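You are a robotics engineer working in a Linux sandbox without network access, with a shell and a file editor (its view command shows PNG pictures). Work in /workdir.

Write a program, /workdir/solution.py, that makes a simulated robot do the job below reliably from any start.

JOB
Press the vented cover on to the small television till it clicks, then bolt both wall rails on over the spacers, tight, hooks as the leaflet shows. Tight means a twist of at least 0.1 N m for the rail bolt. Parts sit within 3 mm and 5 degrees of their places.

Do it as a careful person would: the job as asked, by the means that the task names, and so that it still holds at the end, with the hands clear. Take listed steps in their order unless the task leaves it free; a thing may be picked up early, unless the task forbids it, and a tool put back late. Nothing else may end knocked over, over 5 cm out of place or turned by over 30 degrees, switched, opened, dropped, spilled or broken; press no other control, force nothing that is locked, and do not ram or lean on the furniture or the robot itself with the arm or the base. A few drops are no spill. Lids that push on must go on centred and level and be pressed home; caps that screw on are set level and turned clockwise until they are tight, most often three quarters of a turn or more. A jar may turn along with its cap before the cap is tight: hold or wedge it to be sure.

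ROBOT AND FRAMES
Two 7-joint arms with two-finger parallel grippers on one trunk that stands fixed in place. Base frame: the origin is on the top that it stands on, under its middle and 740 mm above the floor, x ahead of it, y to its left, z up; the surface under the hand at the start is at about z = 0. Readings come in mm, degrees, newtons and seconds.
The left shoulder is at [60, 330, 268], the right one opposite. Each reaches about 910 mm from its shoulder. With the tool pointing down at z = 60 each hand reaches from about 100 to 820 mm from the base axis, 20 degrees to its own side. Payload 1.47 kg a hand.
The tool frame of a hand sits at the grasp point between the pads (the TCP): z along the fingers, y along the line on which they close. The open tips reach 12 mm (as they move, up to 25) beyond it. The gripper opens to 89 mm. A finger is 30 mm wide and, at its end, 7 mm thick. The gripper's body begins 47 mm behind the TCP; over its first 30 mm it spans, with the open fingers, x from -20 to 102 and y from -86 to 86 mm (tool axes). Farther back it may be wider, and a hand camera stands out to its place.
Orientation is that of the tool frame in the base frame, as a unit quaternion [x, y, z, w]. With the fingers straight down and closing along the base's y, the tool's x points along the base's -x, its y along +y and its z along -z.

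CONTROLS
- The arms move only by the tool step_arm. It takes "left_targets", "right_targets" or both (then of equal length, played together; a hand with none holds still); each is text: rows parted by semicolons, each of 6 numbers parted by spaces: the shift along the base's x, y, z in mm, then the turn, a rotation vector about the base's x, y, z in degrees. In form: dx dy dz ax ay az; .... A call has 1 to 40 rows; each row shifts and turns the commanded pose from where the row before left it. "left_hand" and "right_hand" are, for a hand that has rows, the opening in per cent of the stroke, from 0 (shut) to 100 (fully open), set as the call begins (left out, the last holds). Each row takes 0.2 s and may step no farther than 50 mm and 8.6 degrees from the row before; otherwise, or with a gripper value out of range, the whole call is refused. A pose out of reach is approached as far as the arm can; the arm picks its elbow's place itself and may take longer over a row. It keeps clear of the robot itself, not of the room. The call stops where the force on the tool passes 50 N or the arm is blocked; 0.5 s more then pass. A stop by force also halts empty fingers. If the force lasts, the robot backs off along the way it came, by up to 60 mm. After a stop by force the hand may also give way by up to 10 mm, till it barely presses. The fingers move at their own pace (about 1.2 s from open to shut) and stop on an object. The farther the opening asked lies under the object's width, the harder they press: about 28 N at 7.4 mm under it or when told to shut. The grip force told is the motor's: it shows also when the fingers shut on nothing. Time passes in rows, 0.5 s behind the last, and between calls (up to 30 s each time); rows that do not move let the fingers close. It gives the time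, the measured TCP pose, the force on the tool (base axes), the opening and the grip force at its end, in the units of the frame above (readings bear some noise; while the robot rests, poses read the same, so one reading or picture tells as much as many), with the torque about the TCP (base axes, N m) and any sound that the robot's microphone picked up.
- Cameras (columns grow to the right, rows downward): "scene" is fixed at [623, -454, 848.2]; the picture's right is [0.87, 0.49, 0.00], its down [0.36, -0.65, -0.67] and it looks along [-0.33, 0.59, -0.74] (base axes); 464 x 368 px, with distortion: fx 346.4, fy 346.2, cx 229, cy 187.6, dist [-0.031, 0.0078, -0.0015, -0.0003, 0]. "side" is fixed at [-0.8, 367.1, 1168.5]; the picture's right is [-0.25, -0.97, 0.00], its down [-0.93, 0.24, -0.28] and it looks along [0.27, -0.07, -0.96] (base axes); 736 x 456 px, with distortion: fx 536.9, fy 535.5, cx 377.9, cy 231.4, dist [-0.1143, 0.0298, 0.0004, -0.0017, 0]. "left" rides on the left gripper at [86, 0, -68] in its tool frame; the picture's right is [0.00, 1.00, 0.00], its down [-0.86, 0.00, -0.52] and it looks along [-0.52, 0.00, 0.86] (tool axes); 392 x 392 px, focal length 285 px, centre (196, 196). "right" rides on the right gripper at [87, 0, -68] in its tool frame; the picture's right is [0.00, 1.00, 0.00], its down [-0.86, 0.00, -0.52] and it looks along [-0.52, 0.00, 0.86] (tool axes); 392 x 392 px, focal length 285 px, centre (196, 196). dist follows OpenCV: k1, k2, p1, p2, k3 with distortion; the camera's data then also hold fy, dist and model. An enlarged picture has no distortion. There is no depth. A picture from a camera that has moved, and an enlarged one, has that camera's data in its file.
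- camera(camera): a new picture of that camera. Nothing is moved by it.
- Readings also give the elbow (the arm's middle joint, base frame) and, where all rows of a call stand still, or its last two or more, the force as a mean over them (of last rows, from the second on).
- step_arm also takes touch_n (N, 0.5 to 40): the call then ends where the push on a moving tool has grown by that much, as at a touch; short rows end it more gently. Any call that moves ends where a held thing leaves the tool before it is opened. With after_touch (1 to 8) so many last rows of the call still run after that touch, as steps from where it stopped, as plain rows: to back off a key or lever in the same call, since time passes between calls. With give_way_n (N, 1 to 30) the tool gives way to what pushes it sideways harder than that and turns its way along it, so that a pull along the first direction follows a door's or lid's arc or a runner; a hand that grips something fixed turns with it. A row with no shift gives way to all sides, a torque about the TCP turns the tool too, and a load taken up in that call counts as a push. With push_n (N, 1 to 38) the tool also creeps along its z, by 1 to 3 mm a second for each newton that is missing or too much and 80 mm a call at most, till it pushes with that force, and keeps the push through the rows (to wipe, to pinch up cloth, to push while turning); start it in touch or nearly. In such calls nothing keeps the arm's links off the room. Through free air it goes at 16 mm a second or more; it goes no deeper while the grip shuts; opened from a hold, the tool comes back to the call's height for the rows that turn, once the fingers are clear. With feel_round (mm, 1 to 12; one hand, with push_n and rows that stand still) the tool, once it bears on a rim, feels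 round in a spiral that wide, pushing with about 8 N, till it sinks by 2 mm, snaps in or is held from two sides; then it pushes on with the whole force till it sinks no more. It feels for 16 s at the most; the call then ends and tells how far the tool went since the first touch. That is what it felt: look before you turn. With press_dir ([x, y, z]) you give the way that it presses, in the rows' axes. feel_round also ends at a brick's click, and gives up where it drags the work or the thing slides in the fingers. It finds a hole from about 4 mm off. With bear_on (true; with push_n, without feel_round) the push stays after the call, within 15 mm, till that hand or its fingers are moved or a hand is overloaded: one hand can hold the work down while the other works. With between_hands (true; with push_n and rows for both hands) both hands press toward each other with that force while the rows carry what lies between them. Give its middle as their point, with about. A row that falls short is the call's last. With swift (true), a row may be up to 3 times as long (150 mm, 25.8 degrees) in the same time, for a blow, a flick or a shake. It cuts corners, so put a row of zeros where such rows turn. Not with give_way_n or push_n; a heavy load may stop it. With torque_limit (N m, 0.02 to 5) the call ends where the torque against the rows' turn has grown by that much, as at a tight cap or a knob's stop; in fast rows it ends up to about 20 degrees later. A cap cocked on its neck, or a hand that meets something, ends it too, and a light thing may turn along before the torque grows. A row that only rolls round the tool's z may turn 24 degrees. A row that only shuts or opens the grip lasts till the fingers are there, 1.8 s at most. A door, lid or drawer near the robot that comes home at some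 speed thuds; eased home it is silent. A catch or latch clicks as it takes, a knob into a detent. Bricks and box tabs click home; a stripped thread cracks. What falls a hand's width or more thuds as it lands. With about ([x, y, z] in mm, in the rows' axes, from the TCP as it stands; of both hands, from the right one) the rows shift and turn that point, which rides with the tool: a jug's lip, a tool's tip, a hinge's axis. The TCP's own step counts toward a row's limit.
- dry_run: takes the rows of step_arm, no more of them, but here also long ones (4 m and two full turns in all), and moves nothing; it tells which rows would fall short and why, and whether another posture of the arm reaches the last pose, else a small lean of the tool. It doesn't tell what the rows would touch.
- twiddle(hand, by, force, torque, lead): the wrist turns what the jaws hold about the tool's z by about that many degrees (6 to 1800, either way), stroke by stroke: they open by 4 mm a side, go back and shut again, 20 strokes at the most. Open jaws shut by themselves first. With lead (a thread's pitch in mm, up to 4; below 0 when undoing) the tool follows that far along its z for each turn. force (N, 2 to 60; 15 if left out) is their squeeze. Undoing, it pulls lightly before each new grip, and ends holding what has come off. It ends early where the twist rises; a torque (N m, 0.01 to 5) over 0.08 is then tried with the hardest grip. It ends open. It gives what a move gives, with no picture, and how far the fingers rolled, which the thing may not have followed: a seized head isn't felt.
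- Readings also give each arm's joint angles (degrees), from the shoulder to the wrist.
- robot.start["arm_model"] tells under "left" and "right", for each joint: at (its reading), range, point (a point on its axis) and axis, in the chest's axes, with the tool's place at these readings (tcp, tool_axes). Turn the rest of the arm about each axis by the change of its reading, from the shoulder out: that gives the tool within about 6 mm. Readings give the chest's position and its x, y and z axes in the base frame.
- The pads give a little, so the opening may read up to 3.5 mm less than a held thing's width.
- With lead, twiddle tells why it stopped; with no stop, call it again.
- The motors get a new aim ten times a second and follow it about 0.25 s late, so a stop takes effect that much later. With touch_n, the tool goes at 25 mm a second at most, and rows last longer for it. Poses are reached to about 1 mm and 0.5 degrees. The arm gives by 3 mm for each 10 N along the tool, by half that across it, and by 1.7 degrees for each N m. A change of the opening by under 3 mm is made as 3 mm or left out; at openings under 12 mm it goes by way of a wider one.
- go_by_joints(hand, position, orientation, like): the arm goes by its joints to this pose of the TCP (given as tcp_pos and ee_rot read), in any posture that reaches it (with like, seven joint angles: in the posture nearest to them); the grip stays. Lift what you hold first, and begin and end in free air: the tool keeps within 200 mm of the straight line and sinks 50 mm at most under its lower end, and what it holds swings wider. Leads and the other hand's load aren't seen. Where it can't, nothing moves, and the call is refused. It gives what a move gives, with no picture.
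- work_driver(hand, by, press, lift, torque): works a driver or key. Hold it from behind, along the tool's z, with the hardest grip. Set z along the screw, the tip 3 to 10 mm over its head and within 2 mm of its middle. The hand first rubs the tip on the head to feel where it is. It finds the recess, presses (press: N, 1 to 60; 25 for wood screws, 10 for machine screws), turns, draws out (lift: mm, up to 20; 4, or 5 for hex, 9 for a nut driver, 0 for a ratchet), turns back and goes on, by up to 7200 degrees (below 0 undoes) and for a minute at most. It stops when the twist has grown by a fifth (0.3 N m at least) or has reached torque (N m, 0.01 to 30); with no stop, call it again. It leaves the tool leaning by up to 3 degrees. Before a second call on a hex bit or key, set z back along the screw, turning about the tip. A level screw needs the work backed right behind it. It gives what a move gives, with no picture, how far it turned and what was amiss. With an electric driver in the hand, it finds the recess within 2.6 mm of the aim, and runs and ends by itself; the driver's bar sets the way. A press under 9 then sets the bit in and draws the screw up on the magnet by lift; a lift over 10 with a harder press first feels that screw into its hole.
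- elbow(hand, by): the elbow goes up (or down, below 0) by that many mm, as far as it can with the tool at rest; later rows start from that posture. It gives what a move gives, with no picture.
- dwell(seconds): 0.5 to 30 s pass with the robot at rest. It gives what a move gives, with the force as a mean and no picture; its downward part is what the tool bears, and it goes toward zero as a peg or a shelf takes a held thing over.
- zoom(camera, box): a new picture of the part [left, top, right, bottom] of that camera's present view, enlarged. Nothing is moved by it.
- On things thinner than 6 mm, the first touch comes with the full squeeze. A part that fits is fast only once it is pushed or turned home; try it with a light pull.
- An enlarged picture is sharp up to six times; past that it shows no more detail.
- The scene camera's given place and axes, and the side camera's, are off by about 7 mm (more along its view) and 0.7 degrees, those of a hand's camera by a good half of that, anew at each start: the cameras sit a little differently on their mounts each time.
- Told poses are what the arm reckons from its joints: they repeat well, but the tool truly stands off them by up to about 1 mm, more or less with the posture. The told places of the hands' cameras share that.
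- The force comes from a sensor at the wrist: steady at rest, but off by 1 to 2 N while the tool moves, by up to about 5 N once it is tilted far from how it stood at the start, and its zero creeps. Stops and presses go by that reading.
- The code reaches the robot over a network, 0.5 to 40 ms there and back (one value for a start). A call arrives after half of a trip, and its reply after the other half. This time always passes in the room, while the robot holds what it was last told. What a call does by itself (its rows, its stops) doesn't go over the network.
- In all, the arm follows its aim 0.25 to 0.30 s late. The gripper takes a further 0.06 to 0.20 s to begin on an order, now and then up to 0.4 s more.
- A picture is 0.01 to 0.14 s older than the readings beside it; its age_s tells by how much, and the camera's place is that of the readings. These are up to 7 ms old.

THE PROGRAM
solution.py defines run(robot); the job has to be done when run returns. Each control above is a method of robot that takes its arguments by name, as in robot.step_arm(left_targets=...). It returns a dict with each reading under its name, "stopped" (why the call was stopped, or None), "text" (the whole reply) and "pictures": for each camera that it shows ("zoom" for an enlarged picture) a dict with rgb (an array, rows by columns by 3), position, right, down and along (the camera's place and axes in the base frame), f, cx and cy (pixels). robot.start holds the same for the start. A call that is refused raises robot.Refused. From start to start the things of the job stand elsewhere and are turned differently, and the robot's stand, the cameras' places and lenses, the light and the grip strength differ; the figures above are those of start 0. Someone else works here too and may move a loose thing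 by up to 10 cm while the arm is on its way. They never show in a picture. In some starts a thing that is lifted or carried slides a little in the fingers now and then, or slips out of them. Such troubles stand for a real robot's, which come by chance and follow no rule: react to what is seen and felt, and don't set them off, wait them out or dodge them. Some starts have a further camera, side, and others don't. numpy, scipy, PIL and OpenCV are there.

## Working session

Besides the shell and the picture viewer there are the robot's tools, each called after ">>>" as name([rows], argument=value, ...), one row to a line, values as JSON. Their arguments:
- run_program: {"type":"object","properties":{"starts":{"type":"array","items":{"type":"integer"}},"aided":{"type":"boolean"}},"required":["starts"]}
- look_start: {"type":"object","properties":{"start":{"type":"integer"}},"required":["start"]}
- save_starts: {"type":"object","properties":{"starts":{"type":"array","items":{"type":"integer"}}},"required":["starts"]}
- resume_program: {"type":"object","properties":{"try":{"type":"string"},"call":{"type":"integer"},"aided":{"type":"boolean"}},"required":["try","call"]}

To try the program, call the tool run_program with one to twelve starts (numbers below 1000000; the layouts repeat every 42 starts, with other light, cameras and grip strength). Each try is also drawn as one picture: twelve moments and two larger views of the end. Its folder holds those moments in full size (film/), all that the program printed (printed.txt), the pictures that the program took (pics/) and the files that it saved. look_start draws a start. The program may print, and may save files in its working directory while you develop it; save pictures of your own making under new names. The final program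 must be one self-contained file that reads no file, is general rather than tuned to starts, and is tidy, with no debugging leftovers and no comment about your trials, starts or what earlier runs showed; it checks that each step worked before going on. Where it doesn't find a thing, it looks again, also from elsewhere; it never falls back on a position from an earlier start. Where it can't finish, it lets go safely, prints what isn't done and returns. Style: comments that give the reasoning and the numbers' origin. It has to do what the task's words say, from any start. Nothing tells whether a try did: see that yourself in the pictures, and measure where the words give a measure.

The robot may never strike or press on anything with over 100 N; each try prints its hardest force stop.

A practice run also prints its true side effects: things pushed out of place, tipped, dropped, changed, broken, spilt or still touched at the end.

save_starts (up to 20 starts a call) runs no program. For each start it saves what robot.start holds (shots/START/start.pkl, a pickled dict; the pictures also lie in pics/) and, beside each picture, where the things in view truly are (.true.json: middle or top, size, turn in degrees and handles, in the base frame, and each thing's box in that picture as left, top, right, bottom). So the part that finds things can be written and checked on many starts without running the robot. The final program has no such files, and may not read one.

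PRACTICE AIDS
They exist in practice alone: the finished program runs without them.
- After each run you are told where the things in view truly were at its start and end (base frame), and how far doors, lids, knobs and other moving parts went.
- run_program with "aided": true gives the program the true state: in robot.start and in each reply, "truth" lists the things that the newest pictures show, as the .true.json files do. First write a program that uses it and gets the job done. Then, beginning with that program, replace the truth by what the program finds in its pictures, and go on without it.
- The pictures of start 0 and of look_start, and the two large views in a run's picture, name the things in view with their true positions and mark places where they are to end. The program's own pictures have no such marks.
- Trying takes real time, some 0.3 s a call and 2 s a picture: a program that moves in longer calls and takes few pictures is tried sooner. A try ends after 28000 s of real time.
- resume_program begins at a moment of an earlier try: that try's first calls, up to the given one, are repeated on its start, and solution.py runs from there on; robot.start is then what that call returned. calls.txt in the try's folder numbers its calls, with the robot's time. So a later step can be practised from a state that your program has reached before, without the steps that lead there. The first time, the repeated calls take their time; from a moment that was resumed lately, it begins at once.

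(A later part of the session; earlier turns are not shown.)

```bash
cd /workdir && cat src/p6_handle.py
```

```text
# -------------------------------------------------------------------------------- taking things

# How far back along the fingers the hand first looks at a part, and where it measures it again.
HOVER = {"cover": 150.0, "spacer": 90.0, "rail": 140.0, "bolt": 80.0, "driver": 110.0}
NEAR = {"cover": 40.0, "spacer": 30.0, "rail": 40.0, "bolt": 30.0, "driver": 80.0}
# How far over its place a part arrives: clear of all that can be on the set by then.
OVER_SEAT = {"cover": 55.0, "spacer": 50.0, "rail": 60.0, "bolt": 55.0, "driver": 30.0}
# For a look at a held part: the height on it to aim at, the width to take in, and the fit's grain.
IN_HAND = {"cover": (15, 400, 1.3), "spacer": (5, 44, 0.5), "rail": (15, 400, 1.3),
           "bolt": (11, 50, 0.5), "driver": (100, 60, 0.7)}


@dataclass
class Grasp:
    """A planned way to take a thing."""

    arm: Arm
    thing: Thing
    tool: Pose          # in the thing's frame
    width: float        # of the thing between the pads
    opening: float      # of the fingers on their way in
    q: np.ndarray       # the posture from which the hand goes in


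def grips(thing):
    """The ways to take a thing: (tool pose in its frame, width held, opening, cost).

    The fingers close level, but may lean about that line where the hand has no room upright.
    """
    pitches = [0] if thing.kind == "driver" else [0, 10, -10, 20, -20, 30, -30, 40, -40]
    # Turns of the hand, places in x and in y, width, opening, the height of the fingers' lowest
    # corner (as low as lets them stay clear of the cover or the rail at the part's seat) and cost.
    ways = {
        "cover": [((0, 180), [0], [0], 36, 54, 25.0, 0), ((90, 270), [5], [0], 70, 84, 25.0, 1)],
        "spacer": [(range(0, 360, 15), [0], [0], 16, 28, 6.0, 0)],
        # A rail that lies right beside something can still be taken by its other wall.
        "rail": [((0, 180), [0, -25, 25, -50], [0], 34, 42, 2.0, 0), ((0, 180), [0], [-16, 16], 2, 16, 5.0, 5)],
        "bolt": [(range(0, 360, 15), [0], [0], 11, 24, 18.5, 0)],
        # The red end of the direction bar, at +y, would hide the bit from the camera.
        "driver": [((0, 90, 180), [0], [0], 42, 64, 157.0, 0)],
    }[thing.kind]
    for yaws, xs, ys, width, opening, low, cost in ways:
        for yaw, x, y, pitch in product(yaws, xs, ys, pitches):
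            R = down(yaw, pitch)
            # A leaning pad is a V that points down, so hold a small part close to its corner.
            inset = max(4, 15 - abs(pitch) / 2) if thing.small else 15
            on_pad = [-np.sign(pitch) * (15 - inset), 0, finger_reach(width)]
            height = low + inset * abs(np.sin(np.radians(pitch)))
            awkward = abs(x) / 25 + abs(pitch) / 8 + (pitch < 0) * abs(pitch) / 25
            yield Pose([x, y, height] - R @ on_pad, R), width, opening, cost + awkward


def edge_grips(thing):
    """The ways to take a spacer or bolt from right beside something, with the hand leaning away.

    The part is held near the pads' upper corner, so that little of them sticks out behind it.
    Their lower corner is then 1.5 mm over the bench at least, but too low for the part's seat.
    """
    width, height = {"spacer": (16, 11.5), "bolt": (11, 24.0)}[thing.kind]
    for yaw, pitch in product(range(0, 360, 15), [15, -15, 25, -25, 33, -33, 45]):
        lean = np.radians(abs(pitch))
        inset = min(25, (height - 1.5 - 3 * np.cos(lean)) / np.sin(lean))
        on_pad = [-np.sign(pitch) * (15 - inset), 0, finger_reach(width) - 3]
        R = down(yaw, pitch)
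        yield Pose(height * UP - R @ on_pad, R), width, width + 10, abs(pitch) / 25


def righting_grips(thing):
    """The ways to take a toppled spacer or bolt such that a quarter turn of the hand stands it up.

    The hand lies nearly flat either when it takes the part or when it sets it down. The places
    given for a corner of the pads keep them 1.3 mm over the bench both times.
    """
    width, ways = {"spacer": (16, [(180, 70, 15, (6.7, 0, 29.5)), (0, -20, -15, (6.7, 0, 11.6))]),
                   "bolt": (11, [(180, 60, 15, (4.8, 0, 27.5)), (0, -20, -15, (4.2, 0, 22.0))])}[thing.kind]
    for rank, (yaw, pitch, corner, place) in enumerate(ways):
        R = down(yaw, pitch)
        yield Pose(place - R @ [corner, 0, finger_reach(width)], R), width, width + 14, rank


def lying_grips(thing):
    """The ways to take a toppled spacer or bolt only to lay it where there is room to stand it up.

    It is held by its thickest place or, where it lies alongside something, by its ends.
    """
    thickness, thickest, length = {"spacer": (16, 7, 14), "bolt": (11, 24, 26)}[thing.kind]
    for yaw, pitch in product([0, 90, 180, 270], [0, 15, -15, 30, -30, 45]):
        width, x, cost = (length, length / 2, 16) if yaw % 180 else (thickness, thickest, 10)
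        R = down(yaw, pitch)
        on_pad = [-np.sign(pitch) * 12, 0, finger_reach(width)]
        tool = Pose([x, 0, 1.3 + 3 * abs(R[2, 0])] - R @ on_pad, R)
        yield lying(thing.kind, 0).inverse() * tool, width, width + 10, cost + abs(pitch) / 8


def by_its_ends(grip):
    return abs(grip.R[1, 2]) > 0.7


def held_as(kind, grip):
    """A part's pose in the tool frame; a round part's x is turned into the fingers' middle plane."""
    if kind not in ("spacer", "bolt") or by_its_ends(grip):
        return grip
    return grip * level(0, 0, 0, bearing(grip.R[1, :2] @ [[0, -1], [1, 0]]))


def seat_options(kind, seat):
    """The poses that will do for a part. Fingers that hold a bolt have to lie along the rail."""
    turns = {"spacer": range(0, 360, 30), "bolt": (0, 180), "driver": range(0, 360, 30)}.get(kind, (0,))
    return [seat * level(0, 0, 0, yaw) for yaw in turns]


def stack(poses):
    return np.array([pose.p for pose in poses]), np.array([pose.R for pose in poses])


def held_outline(kind, eye):
    """The edges of a part between the fingers that show from `eye`, in the part's frame."""
    toward = bearing(eye)
    near, far = (toward - 60, toward + 60), (toward + 120, toward + 240)
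    if kind == "spacer":
        return np.r_[circle(8, 14 * UP, 0, 14, near), circle(8, 14 * UP, 0, 18, far),
                     circle(3.2, 14 * UP, 0, 20), circle(8, 0, 0, 18, near)]
    if kind == "bolt":
        return np.r_[circle(5.5, 22 * UP, 0, 12, near), circle(4.4, 26 * UP, 0, 24),
                     circle(2.95, 1.1 * UP, 0, 20, (toward - 80, toward + 80))]
    if kind == "cover":
        return np.r_[pierced(cover_holes(0), eye, 2), oblong(0, 80, 85, 23, 0, 5)]
    if kind == "rail":
        return np.r_[pierced(rail_slots(0, 2), eye, 2), oblong(90, 10, 15, 26, 1)]
    # The lower edge of the driver's blue body; the bit itself mirrors whatever is round it.
    return moved(line([21, -13, 116.7], [21, 13, 116.7], 1, 16), level(0, 0, 0, 90 * round(toward / 90)))


class Handler(Scout):
    """Takes parts from the bench, carries them and puts them down."""

    def plan_grasp(self, thing, options, seats=()):
        """The best of these ways to take a thing, by an arm that can also bring it to all `seats`."""
        p, R = stack([thing.pose * option[0] for option in options])
        openings = np.array([option[2] for option in options])
        best = (np.inf, None)
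        for arm in self.arms:
            if norm(thing.pose.p - arm.base) > 850:
                continue
            costs = np.array([option[3] for option in options]) + 0.7 * arm.parked
            for tried, tool in self.failures(thing):
                # Shun the spot where the fingers were, and more so the same hand within 25 degrees.
                alike = (norm(p - tool.p) < 20) & (abs(R[:, :, 1] @ tool.R[:, 1]) > 0.9)
                costs += alike * (1 + 2 * (tried is arm) * ((R * tool.R).sum((1, 2)) > 2.8))
            hovers = np.zeros((len(options), 7))
            for opening in np.unique(openings):
                some = openings == opening
                hovers[some], cost = self.plan_approach(arm, thing, p[some], R[some], opening)
                costs[some] += cost
            onward = {}
            for i in np.argsort(costs):
                if costs[i] >= best[0]:
                    break
                tool, width, opening, _ = options[i]
                grip = held_as(thing.kind, tool.inverse())
                key = tuple(np.r_[grip.p, grip.R[0]].round(1))
                if key not in onward:
                    onward[key] = max((self.plan_seat(arm, thing, grip, width, seat)[2] for seat in seats), default=0)
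                if costs[i] + onward[key] < best[0]:
                    best = (costs[i] + onward[key], Grasp(arm, thing, tool, width, opening, hovers[i]))
        return best[1]

    def plan_approach(self, arm, thing, p, R, opening):
        """For each tool pose at a thing: the posture to start from, and the cost of the way in."""
        around = dict(opening=opening, ignore=[thing], snug=True)
        q, costs = arm.postures(p, R, **around)
        for back in np.array([0.3, 0.6, 1.0]) * HOVER[thing.kind]:
            live = np.flatnonzero(np.isfinite(costs))
            if len(live):
                q[live], reached = arm.chain.solve(p[live] - back * R[live, :, 2], R[live], q[live])
                costs[live[~reached | (arm.gaps(q[live], with_other=False, **around) < 6)]] = np.inf
        return q, costs + arm.chain.strain(q) / 2

    def plan_seat(self, arm, thing, grip, width, seat):
        """The best of a part's allowed poses in a seat: (that pose, the posture over it, cost)."""
        options = seat_options(thing.kind, seat)
        extra = np.zeros(len(options))
        if thing.kind == "driver":      # at full stretch the bit may lean a little toward the arm
            axis = np.cross(UP, arm.base - seat.p * [1, 1, 0])
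            leans = [0, 1.5, 3]
            extra = np.repeat(leans, len(options))
            options = [Pose(o.p, spin(axis / norm(axis), lean) @ o.R) for lean in leans for o in options]
        p, R = stack([option * grip.inverse() for option in options])
        # A grasp is chosen to leave room at the seat, but once made is not given up for a millimetre.
        clearance, least_gap = (4, 0) if arm.held else (0, 6)
        q, costs = arm.postures(p + clearance * UP, R, least_gap=least_gap, opening=width, ignore=[thing], snug=True)
        q, reached = arm.chain.solve(p + OVER_SEAT[thing.kind] * UP, R, q)
        costs = np.where(reached, costs + extra + arm.chain.strain(q) / 2 + abs(q - arm.q)[:, 6] / 400, np.inf)
        return options[costs.argmin()], q[costs.argmin()], costs.min()

    def measure(self, arm, thing):
        """Measure a thing on the bench from close by; False if it is not where it was."""
        if thing.kind == "driver":
            found = BenchView(arm.look(thing.pose([0, 0, 220]), 90), self.room).drivers()
            pose, agreement = (found[0].pose, 1) if found else (None, 0)
        elif thing.on_set:
            shot = arm.look(thing.middle(), 60 if thing.small else 260)
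            found, agreement = refine_on_set([shot], thing, [3, 3, 0, 0, 0, 2], 0.8 if thing.small else 1.5)
            pose = found.pose
        else:
            view = BenchView(arm.look(thing.middle(), 60 if thing.small else 260), self.room)
            pose, agreement = view.refine(thing, 4 if thing.small else 6)
            if thing.kind == "cover":       # from close by its ends may be out of view, but not its holes
                pose, _ = fit(view.shot, cover_holes(-1), pose, [6, 6, 0, 0, 0, 0], 1.3)
            note("bore", round(view.bore(replace(thing, pose=pose)), 2), round(agreement, 2))
            if view.bore(replace(thing, pose=pose)) < -0.5:      # it does not stand or lie as it seemed to
                agreement = 0
        note("measure", thing.kind, round(agreement, 2), None if pose is None else (pose.p - thing.pose.p).round(1))
        if agreement < 0.5 or norm(pose.p - thing.pose.p) > 6:
            return False
        thing.pose = pose
        return True

    def take(self, grasp):
        """Go to a thing, make sure of its place on the way down, grip it and lift it."""
        arm, thing, planned = grasp.arm, grasp.thing, grasp.thing.pose
        self.failed.append((thing.middle(), arm, planned * grasp.tool))
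        self.go(arm, grasp.q)
        hover, self.lost_at = arm.aim, planned.p
        if thing.kind != "driver":
            self.scan(arm.picture([0, 0, PICTURE, PICTURE]))
        moved_by = norm(thing.pose(25 * np.eye(3)) - planned(25 * np.eye(3))).max()
        if thing not in self.room.things or moved_by > 8 or not self.measure(arm, thing):
            seen = thing.pose
            if thing.small:
                self.scan(arm.look(thing.middle(), 80), close_up=True)
            if thing in self.room.things and thing.pose is seen is planned:
                self.room.things.remove(thing)
            raise Trouble(f"the {thing.kind} is not where it was")
        tool, near = thing.pose * grasp.tool, level(0, 0, -NEAR[thing.kind])
        if np.isinf(self.plan_approach(arm, thing, *stack([tool]), grasp.opening)[1][0]) or not arm.can_move(tool):
            raise Trouble(f"the hand has no room at the {thing.kind}")
        try:
            arm.move(tool * near, opening=grasp.opening)
            if not self.measure(arm, thing):
                raise Trouble(f"the {thing.kind} has been moved")
            tool = thing.pose * grasp.tool
            arm.settle(tool * near)
            self.close_on(arm, thing, Pose(tool.p + arm.aim.p - (tool * near).p, tool.R), grasp.width, grasp.opening)
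        except Trouble:
            arm.move(arm.aim * level(0, 0, -NEAR[thing.kind]))
            arm.move(hover)
            if thing.kind != "driver":
                self.scan(arm.picture([0, 0, PICTURE, PICTURE]))
            raise
        self.failed.pop()
        arm.home, self.lost_at = thing.pose, None
        note("grip", thing.kind, arm.side, arm.opening, (tool.p - arm.pose.p).round(1), round(180 - tool.tilt))
        arm.grip = held_as(thing.kind, Pose(arm.pose.p, tool.R).inverse() * thing.pose)
        arm.grip.p[1] = grasp.tool.inverse().p[1]       # the fingers have centred it
        if thing.kind not in ("cover", "rail") and not thing.toppled:
            self.measure_grip(arm, lifted=False)
        arm.move(arm.aim * level(0, 0, -HOVER[thing.kind]))
        self.measure_grip(arm)

    def close_on(self, arm, thing, tool, width, opening):
        """Feel the way to a tool pose and grip the thing that should be there."""
        arm.move(tool, touch_n=7)
        if norm(arm.pose.p - tool.p) > 3:
            raise Trouble(f"the fingers were held up on the way to the {thing.kind}")
        arm.set_opening(0)
        if not max(width - 4, SHUT) < arm.opening < width + 2:      # the pads give by up to 3.5 mm
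            arm.set_opening(opening)
            raise Trouble(f"the {thing.kind} is not between the fingers")
        arm.held, arm.width, thing.fitted = thing, arm.opening, False

    def fetch(self, kind, seats):
        """Have a part of this kind in a hand that can bring it to all `seats`; gives that arm."""
        for arm in self.arms:
            if arm.held:
                return arm
        if not self.loose(kind) or self.lost_at is not None and not self.has_all(kind):
            self.find_lost(kind)
        if not self.loose(kind):
            raise Missing(f"no {kind} is to be found")
        small = kind in ("spacer", "bolt")
        for second_look in (False, True):
            for thing in self.loose(kind) if second_look else ():
                with suppress(Trouble):     # from afar a part may seem toppled or hemmed in when it is not
                    arm = self.view(self.arms, thing.middle(), 260, pitches=(10, 25, -8, -20))
                    self.scan(arm.panorama())
                    if small:
                        self.scan(arm.look(thing.middle(), 80), close_up=True)
            for thing in self.loose(kind):
                if not (thing.toppled or small and len(self.failures(thing)) > 1):
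                    if grasp := self.plan_grasp(thing, list(grips(thing)), seats):
                        self.take(grasp)
                        return grasp.arm
        for thing in self.loose(kind) if small else ():
            ways = (righting_grips, lying_grips) if thing.toppled else (edge_grips, grips)
            if grasp := self.plan_grasp(thing, [option for way in ways for option in way(thing)]):
                self.take(grasp)
                self.set_down(grasp.arm)
                raise Trouble(f"a {kind} had first to be moved to a free spot")
        raise Trouble(f"no hand can take a {kind}")

    def check_hold(self, arm):
        """Notice a part that has left the fingers: they have then shut, unless they caught an edge of it."""
        if arm.held and arm.opening < max(arm.width - 3, SHUT):
            thing, arm.held, self.lost_at = arm.held, None, arm.pose.p
            self.room.things.remove(thing)
            arm.step([STILL] * 2)       # time for them to come to rest
            if arm.opening > SHUT and arm.read("finger_force") > 10:
                arm.put_down()
            raise Trouble(f"the {thing.kind} slipped out of the fingers")

    def measure_grip(self, arm, lifted=True):
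        """Look how a part sits in the fingers.

        Till it is lifted its height is known, and the picture tells how far along the pads it is.
        From then on it can slide down and tip. One picture cannot tell that from a slide along the
        pads, which its weight does not cause.
        """
        self.check_hold(arm)
        if by_its_ends(arm.grip):       # the pads hide all that could be measured
            return
        kind, load = arm.held.kind, arm.load
        height, width, grain = IN_HAND[kind]
        shot = arm.look(load(height * UP), width)
        if kind == "driver":
            shot = shot.showing(150 + 80 * np.log((shot.rgb[..., 2] + 8) / (shot.rgb[..., 0] + 8)).clip(0, 1))
        # A frame in the middle of the pads with the part's z and the line on which they close.
        across, upward = np.array([0.0, 1, 0]), arm.grip.R[:, 2]
        pad = Pose([0, 0, 18], np.c_[np.cross(across, upward), across, upward])
        outline = moved(held_outline(kind, load.inverse()(shot.camera.p)), pad.inverse() * arm.grip)
        spans = [0, 0.5, 10, 0, 8, 0] if lifted else [2.5, 0.5, 0, 0, 0, 0]
        if kind == "driver":            # one edge tells one thing
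            spans = [0, 0, 14, 0, 0, 0] if lifted else [3, 0, 0, 0, 0, 0]
        pose, agreement = fit(shot, outline, shot.tool * pad, spans, grain)
        if lifted:      # a glint can pass for an edge: a far-off fit has to be clearly the better one
            close_by = fit(shot, outline, shot.tool * pad, np.minimum(spans, grain), grain)
            pose, agreement = close_by if close_by[1] > agreement - 0.1 else (pose, agreement)
        change = (shot.tool * pad).inverse() * pose
        note("in hand", kind, int(lifted), change.p.round(1), round(turn_between(np.eye(3), change.R)[1], 1), round(agreement, 2))
        # Less than three grains is no slide, but the error of this measurement.
        slid = norm(change(outline[:, :3]) - outline[:, :3]).mean() > 3 * grain
        if agreement > 0.5 and (slid or not lifted):
            arm.grip = pad * change * pad.inverse() * arm.grip
        peek(arm)

    def bring(self, arm, seat):
        """Carry what an arm holds to over its seat; gives the pose that it is to have there."""
        seat, q, cost = self.plan_seat(arm, arm.held, arm.grip, arm.width, seat)
        if np.isinf(cost):
            self.set_down(arm)
            raise Trouble("the part sat in the fingers so that it could not be brought to its place")
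        self.go(arm, q)
        self.measure_grip(arm)
        return seat

    def hold_at(self, arm, seat, height, within=0.4):
        arm.settle((seat * arm.grip.inverse()).shifted(height * UP), within)
        self.check_hold(arm)

    def lower(self, arm, seat, stride, force, lowest=-1.5):
        """Lower the held part till it touches; gives how far over its seat it still is."""
        arm.rise(seat.p[2] + lowest - arm.load.p[2], stride=stride, touch_n=force)
        self.check_hold(arm)
        return arm.load.p[2] - seat.p[2]

    def let_go(self, arm, pose, opening, height):
        """Leave the held thing at `pose` and draw the hand straight up; gives where the hand was."""
        tool = arm.pose
        arm.held.pose, arm.held = pose, None
        arm.set_opening(opening)
        arm.rise(height, stride=20)
        arm.aim = arm.pose
        return tool

    def resting_places(self, arm):
        """Poses in which the held thing could be left, the best first.

        That is where it was taken from, but for a small part a free spot: upright if the grip
        allows it, else lying such that it can then be stood up.
        """
        thing = arm.held
        if not thing.small:
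            yield arm.home
            return
        spots = arm.home.p * [1, 1, 0] + np.column_stack(grid(*[range(-400, 401, 50)] * 2, [0]))
        room = np.minimum(prism_gaps(spots, self.room.prisms([thing])),
                          prism_gaps(spots, arm.column() + arm.other.column()) - 55)
        usable = self.room.on_bench(spots, 80) & (spots[:, 0] > 100) & (room > 45)
        spots = spots[usable][np.argsort((norm(spots - arm.home.p) - 2 * room.clip(0, 120))[usable])]
        yield from (level(*spot) for spot in spots[:16])
        for spot in spots[:6] if thing.toppled else ():
            for yaw in range(0, 360, 45):
                place = level(*spot) * lying(thing.kind, yaw)
                if self.plan_grasp(replace(thing, pose=place), list(righting_grips(thing))):
                    yield place

    def set_down(self, arm):
        """Put the held thing on the bench, or the driver into its block."""
        thing, opening = arm.held, arm.width + 12
        spins = range(0, 360, 30) if thing.small else [0]
        for rest in self.resting_places(arm):
            places = [rest * level(0, 0, 0, yaw) for yaw in spins if rest.tilt < 20 or yaw % 180 == 0]
            q, costs = self.plan_approach(arm, thing, *stack([place * arm.grip.inverse() for place in places]), opening)
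            if np.isfinite(costs.min()):
                break
        else:
            raise Trouble(f"the {thing.kind} cannot be set down")
        place = places[costs.argmin()]
        self.go(arm, q[costs.argmin()])
        self.measure_grip(arm)
        if thing.kind == "driver":
            rest = self.sheathe(arm, place)
        else:
            self.hold_at(arm, place, 15, within=2)
            self.lower(arm, place, 1, 2.5)
        thing.certain, thing.on_set = False, thing.on_set and not thing.small
        tool = self.let_go(arm, rest, opening, NEAR[thing.kind] + 20)
        if not thing.small:     # another grip may do better than the one given up
            self.failed.append((thing.middle(), arm, tool))

    def sheathe(self, arm, home):
        """Put the driver's bit into the hole in its block, which is 4.8 mm in radius and 64 deep."""
        mouth = home([0, 0, 64])
        for reach in (5, 50):
            hole = find_ring(arm.look(mouth, 30 + 2 * reach), mouth, 4.8, 0, reach)
            note("hole", None if hole is None else (hole - mouth).round(1))
            if hole is not None:
                break
        else:
            raise Trouble("the hole in the driver's block was not found")
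        home = home.shifted(hole - mouth)
        self.hold_at(arm, home, 70, within=0.6)
        if self.lower(arm, home, 4, 5) > 6:     # the tip or the bit's shoulder is on the rim
            arm.press(5, feel_round=4)
            self.lower(arm, home, 4, 8)
        note("home", arm.load.p[2] - home.p[2])
        if arm.load.p[2] - home.p[2] > 6:
            raise Trouble("the driver does not go into its block")
        return home
```

```bash
cd /workdir && cat src/p7_job.py
```

```text
# -------------------------------------------------------------------------------------- the job

# Height of each part's underside in its place; a bolt first rests on its thread, 5 mm short of tight.
SEAT = {"cover": 36.5, "spacer": BOSS_TOP, "rail": 69.0, "bolt": 54.0}
ATTEMPTS = 8            # for each step: enough for three different grips


def hears(reply, *sounds):
    return any(line.startswith("heard") and sound in line for line in reply["text"].splitlines() for sound in sounds)


class Job(Handler):
    """The steps of the job. Each checks its own result and raises Trouble if that is not right."""

    def seat(self, kind, *bosses):
        """The pose of a part in its place, midway between these bosses."""
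        return self.room.tv * Pose(BOSSES[list(bosses)].mean(0) + SEAT[kind] * UP)

    def uncover(self, arm, boss):
        """Move the hand that is over a boss so that its camera can see the mark there."""
        eye = arm.camera().p - self.mark(boss)
        aside = norm(eye[:2])
        if aside < 45:      # a leaning hand has its camera right over what it holds
            arm.move(arm.aim.shifted(20 * np.cross(arm.aim.R[:, 1], UP)))
        elif self.stages[boss] == "rail" and eye[2] < 1.3 * aside:      # the hook is in the way
            arm.rise(1.3 * aside - eye[2])

    def sight(self, arm, boss, reach=6.0):
        """The level shift from where the mark at a boss ought to be to where this camera sees it.

        The arm's errors differ with its posture, so each place is measured from right over it.
        """
        place = self.find_mark(arm, boss, reach=reach)
        if place is None:
            raise Shifted("the television is not where it was")
        return place - self.mark(boss)

    def seated_top(self, arm, kind, boss, seat):
        """The top of the spacer or bolt in a seat, or None if it does not show there.

        The camera looks aslant, so one that stands too high shows aside: a spacer on the rim of its
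        well by 2.7 mm, a bolt that is not in its hole by 9.
        """
        top = self.find_mark(arm, boss, kind)
        return top if top is not None and norm((top - seat.p)[:2]) < {"spacer": 2.2, "bolt": 5}[kind] else None

    def has_dropped_in(self, kind, boss):
        """Look whether a part that went missing right over its seat is in it after all."""
        seat = self.seat(kind, boss)
        if self.lost_at is None or norm((self.lost_at - seat.p)[:2]) > 30:
            return False
        arm = self.view(self.arms, self.mark(boss, kind), 180, pitches=(0, -8))
        if self.seated_top(arm, kind, boss, seat) is None:
            return False
        self.room.things[:] = [t for t in self.room.things if t.kind != kind or norm(t.pose.p - seat.p) > 10]
        self.room.things.append(Thing(kind, seat, fitted=True))
        self.stages[boss], self.lost_at = kind, None
        return True

    def take_back(self, arm, thing, tool, width, opening):
        """Grip a part again that does not sit right; where that fails it counts as fallen on the set."""
        try:
            self.close_on(arm, thing, tool, width, opening)
        except Trouble:
            thing.fitted, thing.on_set = False, True
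            raise

    def fit_cover(self):
        seat = self.seat("cover", 0, 1, 2, 3)
        arm = self.fetch("cover", [seat])
        self.bring(arm, seat)
        self.hold_at(arm, seat, 14)
        self.lower(arm, seat, 2, 6)
        note("cover touch", round(arm.load.p[2] - seat.p[2], 1))
        # Push fits take up to 24 N. If 35 do nothing, the cover rests on something: feel for its seat.
        snapped = any(hears(arm.press(force, **options), "snap", "click")
                      for force, options in ((10, {}), (30, {}), (35, {}), (8, {"feel_round": 4}), (35, {})))
        note("cover", round(arm.load.p[2] - seat.p[2], 1), snapped, arm.read("ft_force"))
        self.check_hold(arm)
        if not snapped:
            arm.rise(10, stride=3)      # the arm's give under that push
            arm.aim = arm.pose
            if not arm.rise(10, stride=1, touch_n=8)["stopped"]:    # it came along with a light pull
                raise Shifted("the cover did not snap on")
        arm.held.fitted = True
        self.let_go(arm, seat, arm.width + 14, 60)

    def fit_spacer(self, boss):
        if self.has_dropped_in("spacer", boss):
            return
        arm = self.fetch("spacer", [self.seat("spacer", boss)])
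        seat = self.bring(arm, self.seat("spacer", boss))
        # Its well in the cover is 4.5 mm deep. Fingers that land first would feel like the rim.
        if arm.fingertips() - arm.load.p[2] < 4:
            self.set_down(arm)
            raise Trouble("the spacer had slid too far up the fingers")
        self.uncover(arm, boss)
        seat = seat.shifted(self.sight(arm, boss))
        self.hold_at(arm, seat, 12)
        height = self.lower(arm, seat, 1, 3)
        note("spacer touch", round(height, 1))
        if height > 2.7:    # on the rim
            arm.press(6, feel_round=3)
            self.check_hold(arm)
            note("spacer felt", round(arm.load.p[2] - seat.p[2], 1))
            if arm.load.p[2] - seat.p[2] > 2.7:
                raise Trouble("the spacer does not go into its well")
        thing, width = arm.held, arm.width
        thing.fitted = True
        tool = self.let_go(arm, seat, 26, 40)
        top = self.seated_top(arm, "spacer", boss, seat)
        if top is None:
            self.take_back(arm, thing, tool, width, 26)
            raise Shifted("the spacer does not sit in its well")
        self.stages[boss] = "spacer"
        # Pressing and feeling can shift the set a little; the four spacers tell where it now is.
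        self.tops[boss] = self.room.tv.inverse()(top)
        if all(stage == "spacer" for stage in self.stages):
            self.room.tv = self.room.tv * match(BOSSES, self.tops)

    def fit_rail(self, *bosses):
        seat = self.seat("rail", *bosses)
        arm = self.fetch("rail", [seat])
        self.bring(arm, seat)
        # Held 45 mm aside, the rail leaves the spacer under the camera in view.
        aside = seat.R[:, 1] * (45 + abs(arm.grip.p[1])) * np.sign(seat.inverse()(arm.base)[1])
        self.hold_at(arm, seat.shifted(aside), OVER_SEAT["rail"], within=2)
        near, far = sorted(bosses, key=lambda boss: norm(self.mark(boss) - arm.camera().p))
        _, y, depth = arm.camera().inverse()(self.mark(near))
        aim = seat.shifted(self.sight(arm, near if abs(y) < 0.55 * depth else far))     # the view spans 0.69
        self.hold_at(arm, aim, OVER_SEAT["rail"], within=2)
        self.hold_at(arm, aim, 14)
        thing, width, opening = arm.held, arm.width, max(arm.width + 8, 16)
        for _ in range(4):
            self.lower(arm, aim, 1, 3)
            note("rail touch", round(arm.load.p[2] - aim.p[2], 1))
            thing.fitted = True
            # If it has slid down in the fingers, a new grip has to be lower, 4 mm over the spacers.
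            slide = max(0, arm.fingertips() - seat.p[2] - 4)
            tool = self.let_go(arm, seat, opening, 90).shifted(-slide * UP)
            error = self.rail_error(arm, bosses)
            # The bolts will pull the rail into line, but along it their slots leave 3 mm of play.
            note("rail error", error and (error.p[:2].round(1), round(error.yaw, 2)))
            if error and abs(error.p[0]) < 1.4 and abs(error.p[1]) + abs(error.R[1, 0]) * 50 < 1.1:
                for boss in bosses:
                    self.stages[boss] = "rail"
                return
            arm.move(tool.shifted(20 * UP))
            self.take_back(arm, thing, tool, width, opening)
            arm.grip = arm.pose.inverse() * level(*arm.load.p[:2], seat.p[2], arm.load.yaw)
            if error is None:
                raise Shifted("the rail's slots are not over the spacers")
            aim = arm.load * error.inverse()
            arm.rise(4, stride=2)
            self.hold_at(arm, aim, 4, within=0.25)
        raise Trouble("the rail does not stay in its place")

    def rail_error(self, arm, bosses):
        """A rail's pose as counted from the bores of its two spacers, or None where they do not show."""
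        offsets = []
        for boss in bosses:
            place = Pose(self.mark(boss, "rail"), self.room.tv.R)
            found = find_slot(arm.look(place.p, 36), place)
            if not found:
                return None
            offsets.append(np.subtract(*found) @ place.R)
        ends = BOSSES[list(bosses)] * [1, 0, 0]
        return match(ends, ends + offsets)

    def fit_bolt(self, boss):
        if self.has_dropped_in("bolt", boss):
            return
        arm = self.fetch("bolt", [self.seat("bolt", boss)])
        seat = self.bring(arm, self.seat("bolt", boss))
        place = Pose(self.mark(boss), self.room.tv.R)
        self.uncover(arm, boss)
        found = find_slot(arm.look(place.p, 36), place)
        if not found:
            raise Shifted("the slot for the bolt is not where it was")
        slot, bore = found
        seat = seat.shifted(bore - place.p)
        # The slot is only 1 mm wider than the bolt: go in at its middle and draw the rail into line.
        self.hold_at(arm, seat.shifted(0.7 * ((slot - bore) @ place.R[:, 1]) * place.R[:, 1]), 21)
        height = self.lower(arm, seat, 1, 2.5, lowest=2)    # its thread is a hard stop: let it fall the rest
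        note("bolt touch", round(height, 1), (bore - place.p)[:2].round(1))
        # The spacer stops it at 15, the rail's floor at 17. Under 11 it is in the bore, and only the
        # fingers have landed: it drops once let go.
        if 11 < height < 16:
            self.hold_at(arm, seat, height + 0.5, within=0.3)
            height = self.lower(arm, seat, 1, 2.5, lowest=2)
            note("bolt touch 2", round(height, 1))
        if height > 11:
            arm.press(4, feel_round=3)
            self.check_hold(arm)
            note("bolt felt", round(arm.load.p[2] - seat.p[2], 1))
            if arm.load.p[2] - seat.p[2] > 11:
                raise Trouble("the bolt does not go into its hole")
        # Opened by 3 mm, the fingers are still 1 mm clear of the rail's walls.
        thing = arm.held
        thing.fitted = True
        self.let_go(arm, seat, 14, 40)
        if self.seated_top(arm, "bolt", boss, seat) is None:
            self.room.things.remove(thing)
            self.lost_at = seat.p
            raise Trouble("the bolt is not in its hole")
        self.stages[boss] = "bolt"

    def tighten(self, boss):
        heads = [self.room.tv * Pose(place + MARKS["bolt"][0] * UP) for place in BOSSES]
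        arm = self.fetch("driver", heads)
        head = self.bring(arm, heads[boss])
        head = head.shifted(self.sight(arm, boss, reach=12))
        self.hold_at(arm, head, 6, within=0.7)
        # The bolt needs about five turns. The driver's clutch then slips, far over the 0.1 N m asked
        # for, with the bit 2.7 mm in the head.
        reply = self.link("work_driver", hand=arm.side, by=3600, press=12, lift=4)
        arm.aim = arm.pose
        tool, depth = arm.pose, MARKS["tight"][0] - arm.load.p[2]
        note("drive", round(head.tilt, 1), round(depth, 1), (arm.load.p - head.p)[:2].round(1), arm.read("wrist_torque"), [l for l in reply["text"].split("\n") if l.startswith(("heard", "stopped"))])
        arm.move(arm.aim * level(0, 0, -7), stride=0.7)     # eased out: a jerk can drag the set along
        arm.rise(OVER_SEAT["driver"], stride=10)
        arm.aim = arm.pose
        self.measure_grip(arm)      # the driver may have slid in the fingers on its way down
        depth = max(depth, MARKS["tight"][0] - (tool * arm.grip).p[2])
        # On a loose bolt the depth would be -2.3. Two degrees of rock in the fingers look like 3 mm.
        if "twist has grown" not in reply["text"] or depth < -1:
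            raise Trouble("the bolt was not driven home")
        self.stages[boss] = "tight"

    def put_driver_back(self):
        for arm in self.arms:
            if arm.held:
                self.set_down(arm)

    def persist(self, step, *arguments):
        """Try a step till it works, with a fresh look or a fresh grip after each failure."""
        reason = None
        for attempt in range(ATTEMPTS):
            try:
                return step(*arguments)
            except Exception as trouble:    # also a fit that fails on a useless picture
                if isinstance(trouble, Missing) and isinstance(reason, Missing):
                    raise
                reason = trouble
                note("TROUBLE", step.__name__, arguments, trouble if isinstance(trouble, Trouble) else "CRASH " + traceback.format_exc()[-600:])
                peek(None)
            with suppress(Trouble):
                self.back_off()
            with suppress(Exception):
                if isinstance(reason, Shifted):
                    self.find_tv_again()
                for arm in self.arms:
                    if arm.held and attempt % 3 == 2:
                        self.set_down(arm)
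        raise reason

    def back_off(self):
        """Draw the hands up from the work."""
        for arm in self.arms:
            with suppress(Trouble):
                self.check_hold(arm)
            lowest = arm.load.p[2] if arm.held else arm.fingertips()
            if lowest < 110:
                arm.rise(8, stride=2)
                arm.rise(110 - lowest, stride=15)
                arm.aim = arm.pose
                self.check_hold(arm)

    def clear_hands(self):
        """Leave what is still held where it is safe, and fold the arms away."""
        for arm in self.arms:
            with suppress(Exception):
                if arm.held:
                    self.set_down(arm)
            with suppress(Trouble):
                if arm.held and arm.held.kind != "driver":      # let go on its tip, that would topple
                    arm.put_down()
                arm.park()

    def prepare(self):
        for arm in self.arms:       # clear of the driver and the leaflet, wherever they are
            arm.rise(max(1.0, 330 - arm.pose.p[2]))
        self.find_tv()
        for arm in self.arms:
            self.calibrate(arm)

    def find_parts(self):
        self.survey(NEEDED)
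        if not self.has_all("driver"):      # it stands so high that no hand may go low till it is found
            raise Missing("the electric driver was not found")
        self.room.surveyed = True

    def run(self):
        steps = [("find the television", self.prepare), ("find the parts", self.find_parts),
                 ("press the cover on", self.fit_cover)]
        steps += [(f"set spacer {i + 1}", self.fit_spacer, i) for i in range(4)]
        steps += [("lay the left rail", self.fit_rail, 2, 3), ("lay the right rail", self.fit_rail, 0, 1)]
        steps += [(f"put in bolt {i + 1}", self.fit_bolt, i) for i in range(4)]
        steps += [(f"tighten bolt {i + 1}", self.tighten, i) for i in range(4)]
        steps += [("put the driver back", self.put_driver_back)]
        try:
            while steps:
                self.persist(*steps[0][1:])
                steps.pop(0)
            print("Done: the cover is on and both rails are bolted tight.")
        except Exception as trouble:        # whatever it was, the hands still have to come clear
            print(f"Stopped, as {trouble}. Not done:", ", ".join(name for name, *_ in steps))
        self.clear_hands()


def run(robot):
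    Job(robot).run()
```

```bash
cd /workdir && cat src/p3_vis.py
```

```text
# --------------------------------------------------------------------------------------- vision

PICTURE = 392           # a hand camera's width and height in pixels,
FOCAL = 284.6           # and its nominal focal length; each picture tells its own


@dataclass
class Shot:
    """A picture, with the poses of the tool and of the calibrated camera when it was taken."""

    rgb: np.ndarray
    f: float
    centre: np.ndarray
    tool: Pose
    camera: Pose
    opening: float

    def project(self, points):
        v = (points - self.camera.p) @ self.camera.R
        return self.f * v[..., :2] / np.maximum(v[..., 2:], 1e-3) + self.centre

    def on_plane(self, pixels, z):
        """Where the rays through these pixels meet the level plane at height z."""
        flat = (np.asarray(pixels, float) - self.centre) / self.f
        rays = np.concatenate([flat, np.ones_like(flat[..., :1])], -1) @ self.camera.R.T
        return self.camera.p + rays * ((z - self.camera.p[2]) / np.minimum(rays[..., 2:], -1e-3))

    def pixel_size(self, points):
        return norm(points - self.camera.p) / self.f

    def shows(self, points, border=3):
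        pixels = self.project(points)
        return ((pixels > border) & (pixels < len(self.rgb) - 1 - border)).all(-1)

    def is_behind_finger(self, point):
        fingers, ray = hand_balls(self.opening)[:40], point - self.camera.p
        return (norm(np.cross(self.tool(fingers[:, :3]) - self.camera.p, ray / norm(ray))) < fingers[:, 3] + 4).any()

    def sample(self, pixels, image=None):
        """The picture's values at these pixels, NaN outside it."""
        image = self.rgb if image is None else image
        return cv2.remap(image, np.clip(pixels, -9, 9999).astype(np.float32), None, cv2.INTER_LINEAR,
                         borderValue=(np.nan,) * 3)

    def showing(self, image):
        """The same view with a one-channel image in place of its colours."""
        return replace(self, rgb=np.dstack([image] * 3).astype(np.float32))

    def plan(self, frame, half, cell, image=None):
        """The level plane of `frame` as seen from straight above, and each cell's place."""
        steps = np.arange(-half, half + cell / 2, cell)
        places = frame(np.stack(np.meshgrid(steps, steps, [0.0], indexing="ij"), -1)[:, :, 0])
        return self.sample(self.project(places), image), places


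# An outline is an array of edge points: place, tangent and polarity. Tangents run anticlockwise
# round a patch that is lighter (+1) or darker (-1) than its surroundings, or just different (0).

def circle(radius, centre, polarity, count=40, arc=(0, 360)):
    a = np.radians(np.linspace(*arc, count, endpoint=False))
    c, s = np.cos(a), np.sin(a)
    return np.c_[radius * np.c_[c, s, 0 * a] + centre, -s, c, 0 * a, np.full(count, polarity)]


def line(start, end, polarity, count=12):
    along = np.subtract(end, start) / norm(np.subtract(end, start))
    return np.c_[np.linspace(start, end, count), np.tile([*along, polarity], (count, 1))]


def oblong(x, half_x, half_y, z, polarity, spacing=3.0):
    """The sides of a rectangle on the x axis, without its corners, which may be rounded."""
    corners = np.array([(x + i * half_x, j * half_y, z) for i, j in ((1, -1), (1, 1), (-1, 1), (-1, -1))])
    return np.concatenate([line(0.8 * a + 0.2 * b, 0.2 * a + 0.8 * b, polarity, int(0.6 * norm(b - a) / spacing) + 2)
                           for a, b in zip(corners, np.roll(corners, -1, 0))])


def moved(outline, pose):
    return np.c_[pose(outline[:, :3]), outline[:, 3:6] @ pose.R.T, outline[:, 6]]


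def pierced(outline, eye, depth):
    """The rim of a hole as seen from `eye`: where its wall shows, the lower edge bounds the view."""
    inward = np.cross(UP, outline[:, 3:6])
    outline = outline.copy()
    outline[:, 2] -= depth * (((eye - outline[:, :3]) * inward).sum(-1) > 0)
    return outline


def normals_in(shot, points, tangents):
    """Pixels of outline points and the outward normals there."""
    pixels = shot.project(points)
    along = shot.project(points + 0.1 * tangents) - pixels
    return pixels, along[..., ::-1] * [-1, 1] / (norm(along)[..., None] + 1e-9)


def contrast(shot, image, pixels, across, polarity):
    """The step in an image from outside to inside, zero where the picture ends."""
    step = shot.sample(pixels - across, image) - shot.sample(pixels + across, image)
    return np.nan_to_num(np.where(polarity == 0, norm(step) / 1.7, polarity * step.mean(-1)))


def search(views, start, spans, grain):
    """Try all shifts and turns within `spans`, `grain` mm apart, for the clearest edges."""
    steps = grain * np.repeat([1, np.degrees(1 / norm(views[0][1][:, :3]).max())], 3)
    moves = np.column_stack(grid(*(np.linspace(-span, span, 2 * int(np.ceil(span / step)) + 1)
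                                   for span, step in zip(spans, steps))))
    scores = -0.03 * norm(moves / np.maximum(spans, 1e-9))
    for shot, outline in views:
        band = max(1.5, 0.8 * grain / shot.pixel_size(start.p))
        image = np.log(cv2.GaussianBlur(shot.rgb, (0, 0), band / 2) + 10)
        for some in np.array_split(np.arange(len(moves)), len(moves) // 3000 + 1):
            R = (start.R @ nudge(moves[some].T).R).mT
            points = outline[:, :3] @ R + start(moves[some, None, :3])
            pixels, normals = normals_in(shot, points, outline[:, 3:6] @ R)
            # Many faint edges count for more than a few glaring ones.
            edges = np.tanh(contrast(shot, image, pixels, band * normals, outline[:, 6]) / 0.2)
            scores[some] += edges.mean(1) / len(views)
    return moves[scores.argmax()]


def find_edges(shot, image, outline, reach):
    """Look `reach` mm to both sides of each outline point for the clearest edge.

    Gives the pixels found, the normals there, and which points found an edge.
    """
    pixels, normals = normals_in(shot, outline[:, :3], outline[:, 3:6])
    offsets = np.maximum(reach / shot.pixel_size(outline[:, :3]), 2.5)[:, None] * np.linspace(-1, 1, 41)
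    line_up = pixels[:, None] + offsets[..., None] * normals[:, None]
    step = contrast(shot, image, line_up, 1.5 * normals[:, None], outline[:, 6:])
    best = (step * (1 - 0.5 * np.linspace(-1, 1, 41) ** 2))[:, 1:-1].argmax(1) + 1
    rows = np.arange(len(best))
    before, peak, after = (step[rows, best + k] for k in (-1, 0, 1))
    between = np.clip(0.5 * (after - before) / np.maximum(2 * peak - before - after, 1e-6), -1, 1)
    found = pixels + (offsets[rows, best] + between * (offsets[:, 1] - offsets[:, 0]))[:, None] * normals
    return found, normals, peak > 2 + 0.04 * shot.sample(found[None], image)[0].mean(-1)    # over the grain


def fit_views(views, start, spans, grain):
    """Move the outlines of (shot, outline) pairs on to the pictures' edges, all as one body.

    Gives its pose and the share of points that agree. `spans` tells how far each of the shifts and
    turns in the outline's own frame may be off. One more unknown takes up the blur, which makes
    light patches grow.
    """
    images = [cv2.GaussianBlur(shot.rgb, (0, 0), 1.0) for shot, _ in views]
    size = np.concatenate([shot.pixel_size(start(outline[:, :3])) for shot, outline in views])
    polarity = np.concatenate([outline[:, 6] for _, outline in views])
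    scales = np.r_[spans, 0.15]
    free = scales > 0

    def unpack(x):
        full = np.zeros(7)
        full[free] = x * scales[free]
        return start * nudge(full), full[6]

    def misses(x):
        pose, growth = unpack(x)
        expected = np.concatenate([shot.project(pose(outline[:, :3])) for shot, outline in views])
        return ((expected - pixels) * normals).sum(-1) * size + growth * polarity

    x = np.r_[search(views, start, spans, grain), 0][free] / scales[free]
    for reach in grain * np.array([1.5, 0.9, 0.6]):
        edges = [find_edges(shot, image, moved(outline, unpack(x)[0]), reach)
                 for (shot, outline), image in zip(views, images)]
        pixels, normals, clear = map(np.concatenate, zip(*edges))
        scale = max(reach / 4, size.mean())
        x = least_squares(lambda x: np.r_[misses(x)[clear] / scale, x], x, loss="cauchy", max_nfev=12).x
    pose = unpack(x)[0]
    agree = clear & (abs(misses(x)) < np.maximum(0.35 * grain, 1.2 * size))
    in_view = sum(shot.shows(pose(outline[:, :3])).sum() for shot, outline in views)
    return pose, float(agree.sum() / max(in_view, len(agree) / 2))


def fit(shot, outline, start, spans, grain):
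    return fit_views([(shot, outline)], start, spans, grain)


def radii(half, cell):
    steps = np.arange(-half, half + cell / 2, cell)
    return np.hypot(steps[:, None], steps)


def mean_over(image, mask):
    return cv2.filter2D(image, -1, mask.astype(np.float32) / mask.sum(), borderType=cv2.BORDER_REPLICATE)


def ring_scores(shot, frame, half, inner, outer, cell=0.7):
    """For each place round `frame`: how much lighter a ring is there than its middle and its rim.

    A mere hole has no `outer` radius, and a light spot no `inner` one.
    """
    view, places = shot.plan(frame, half, cell)
    light = np.log(np.nan_to_num(view @ [1, 1, -1], nan=60.0).clip(0) + 10)    # brass counts as light
    edge = outer or inner + 3
    r = radii(cell * np.ceil((edge + 3) / cell), cell)
    ring = mean_over(light, (r > inner + 0.5) & (r < edge - 0.5))
    scores = [ring - mean_over(light, r < inner - 0.5)] if inner else []
    if outer:       # each quarter of the rim has to be darker, as it is not along a mere edge
        rim, offsets = (r > outer + 0.5) & (r < outer + 3), np.indices(r.shape) - len(r) // 2
        quarters = [mean_over(light, rim & (sign * along > abs(across)))
                    for along, across in (offsets, offsets[::-1]) for sign in (-1, 1)]
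        scores.append(2 * ring - np.max(quarters, 0) - np.mean(quarters, 0))
    return np.min(scores, 0), places


def find_ring(shot, place, inner, outer, reach):
    """The exact middle of such a ring within `reach` of a place, or None."""
    scores, places = ring_scores(shot, Pose(place), reach + 12, inner, outer, 0.35)
    scores[norm(places - place) > reach] = -1
    start = Pose(places.reshape(-1, 3)[scores.argmax()])
    # The light spot is a bolt's head, and its 1 mm chamfer may be lit or dark.
    outlines = [circle(inner, 0, -1)] if inner else [circle(outer - 1, 0, 1), circle(outer, -UP, 1)]
    pose, agreement = max((fit(shot, outline, start, [1.5, 1.5, 0, 0, 0, 0], 0.5) for outline in outlines),
                          key=lambda result: result[1])
    note("  ring", round(agreement, 2), round(scores.max(), 2))
    return pose.p if agreement > 0.45 and scores.max() > 0.1 else None


def find_slot(shot, start):
    """The middles of a rail's slot and of the faint bore of the spacer under it, or None."""
    rim = pierced(oblong(0, 6, 3.5, 2, 1, 0.6), start.inverse()(shot.camera.p), 2)
    slot, slot_agrees = fit(shot, rim, start, [6, 4, 0, 0, 0, 0], 0.6)
    # The slot is hardly wider than the bore, of which only the two ends are sure to show.
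    ends = np.r_[circle(3.2, 0, -1, 14, (-50, 57)), circle(3.2, 0, -1, 14, (130, 237))]
    bore, bore_agrees = fit(shot, ends, slot, [3.6, 1.6, 0, 0, 0, 0], 0.4)
    note("  slot", round(slot_agrees, 2), round(bore_agrees, 2), ((slot.p - bore.p) @ start.R)[:2].round(1))
    return (slot.p, bore.p) if slot_agrees > 0.55 and bore_agrees > 0.4 else None


def find_square(maps, places, yaws):
    """The best four scores, one from each map, that lie as the bosses do; gives their frame and mean."""
    cell = norm(places[1, 0] - places[0, 0])
    ahead = bearing(places[1, 0] - places[0, 0])
    maps = [ndimage.maximum_filter(np.clip(scores, 0, 0.6), 3) + 0.05 * scores for scores in maps]
    best = (-np.inf, None)
    for yaw in yaws:
        offsets = np.round(BOSSES @ spin(UP, yaw).T / cell).astype(int)[:, :2]
        total = sum(ndimage.shift(scores, -offset, order=0) for scores, offset in zip(maps, offsets)) / 4
        at = np.unravel_index(total.argmax(), total.shape)
        if total[at] > best[0]:
            best = (total[at], level(*places[at], ahead + yaw))
    return best[1], best[0]


def find_board(shot):
    """The middle of the green circuit board in the set's open bay, or None."""
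    view, places = shot.plan(level(350, 0, 45), 420, 3)
    red, green, blue = np.moveaxis(np.nan_to_num(view), -1, 0)
    share = ndimage.uniform_filter(((green > 1.2 * red + 3) & (green > blue)).astype(float), 27)
    if share.max() < 0.25:      # it is 62 by 125 mm and fills over half of this 81 mm window
        return None
    patches = ndimage.label(share > 0.6 * share.max())[0]
    return places[patches == patches.flat[share.argmax()]].mean(0)


BOSS = np.r_[circle(8.25, 0, 1), circle(2.6, 0, -1, 20)]


def calibrate(sightings, tv):
    """Fit the camera's mounting error and the bosses' place to (shot, boss, pixel) sightings."""
    def misses(x):
        bosses = (tv * level(x[6], x[7], BOSS_TOP + x[8], x[9]))(BOSSES)
        errors = []
        for shot, boss, pixel in sightings:
            shot.camera = shot.tool * Pose(CAMERA_PLACE, CAMERA_AXES) * nudge(x)
            errors.append((shot.project(bosses[boss]) - pixel) * shot.pixel_size(bosses[boss]))
        # The mount is said to be off by about 4 mm, most along the view, and by 0.4 degrees.
        return np.r_[np.ravel(errors), 0.2 * x[:6] / [3, 3, 6, 0.4, 0.4, 0.4], 0.2 * x[8] / 0.3]

    result = least_squares(misses, np.zeros(10), loss="soft_l1", f_scale=0.3)
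    x = result.x
    return x[:6], tv * level(x[6], x[7], 0, x[9]), float(np.sqrt(np.mean(result.fun**2)))
```

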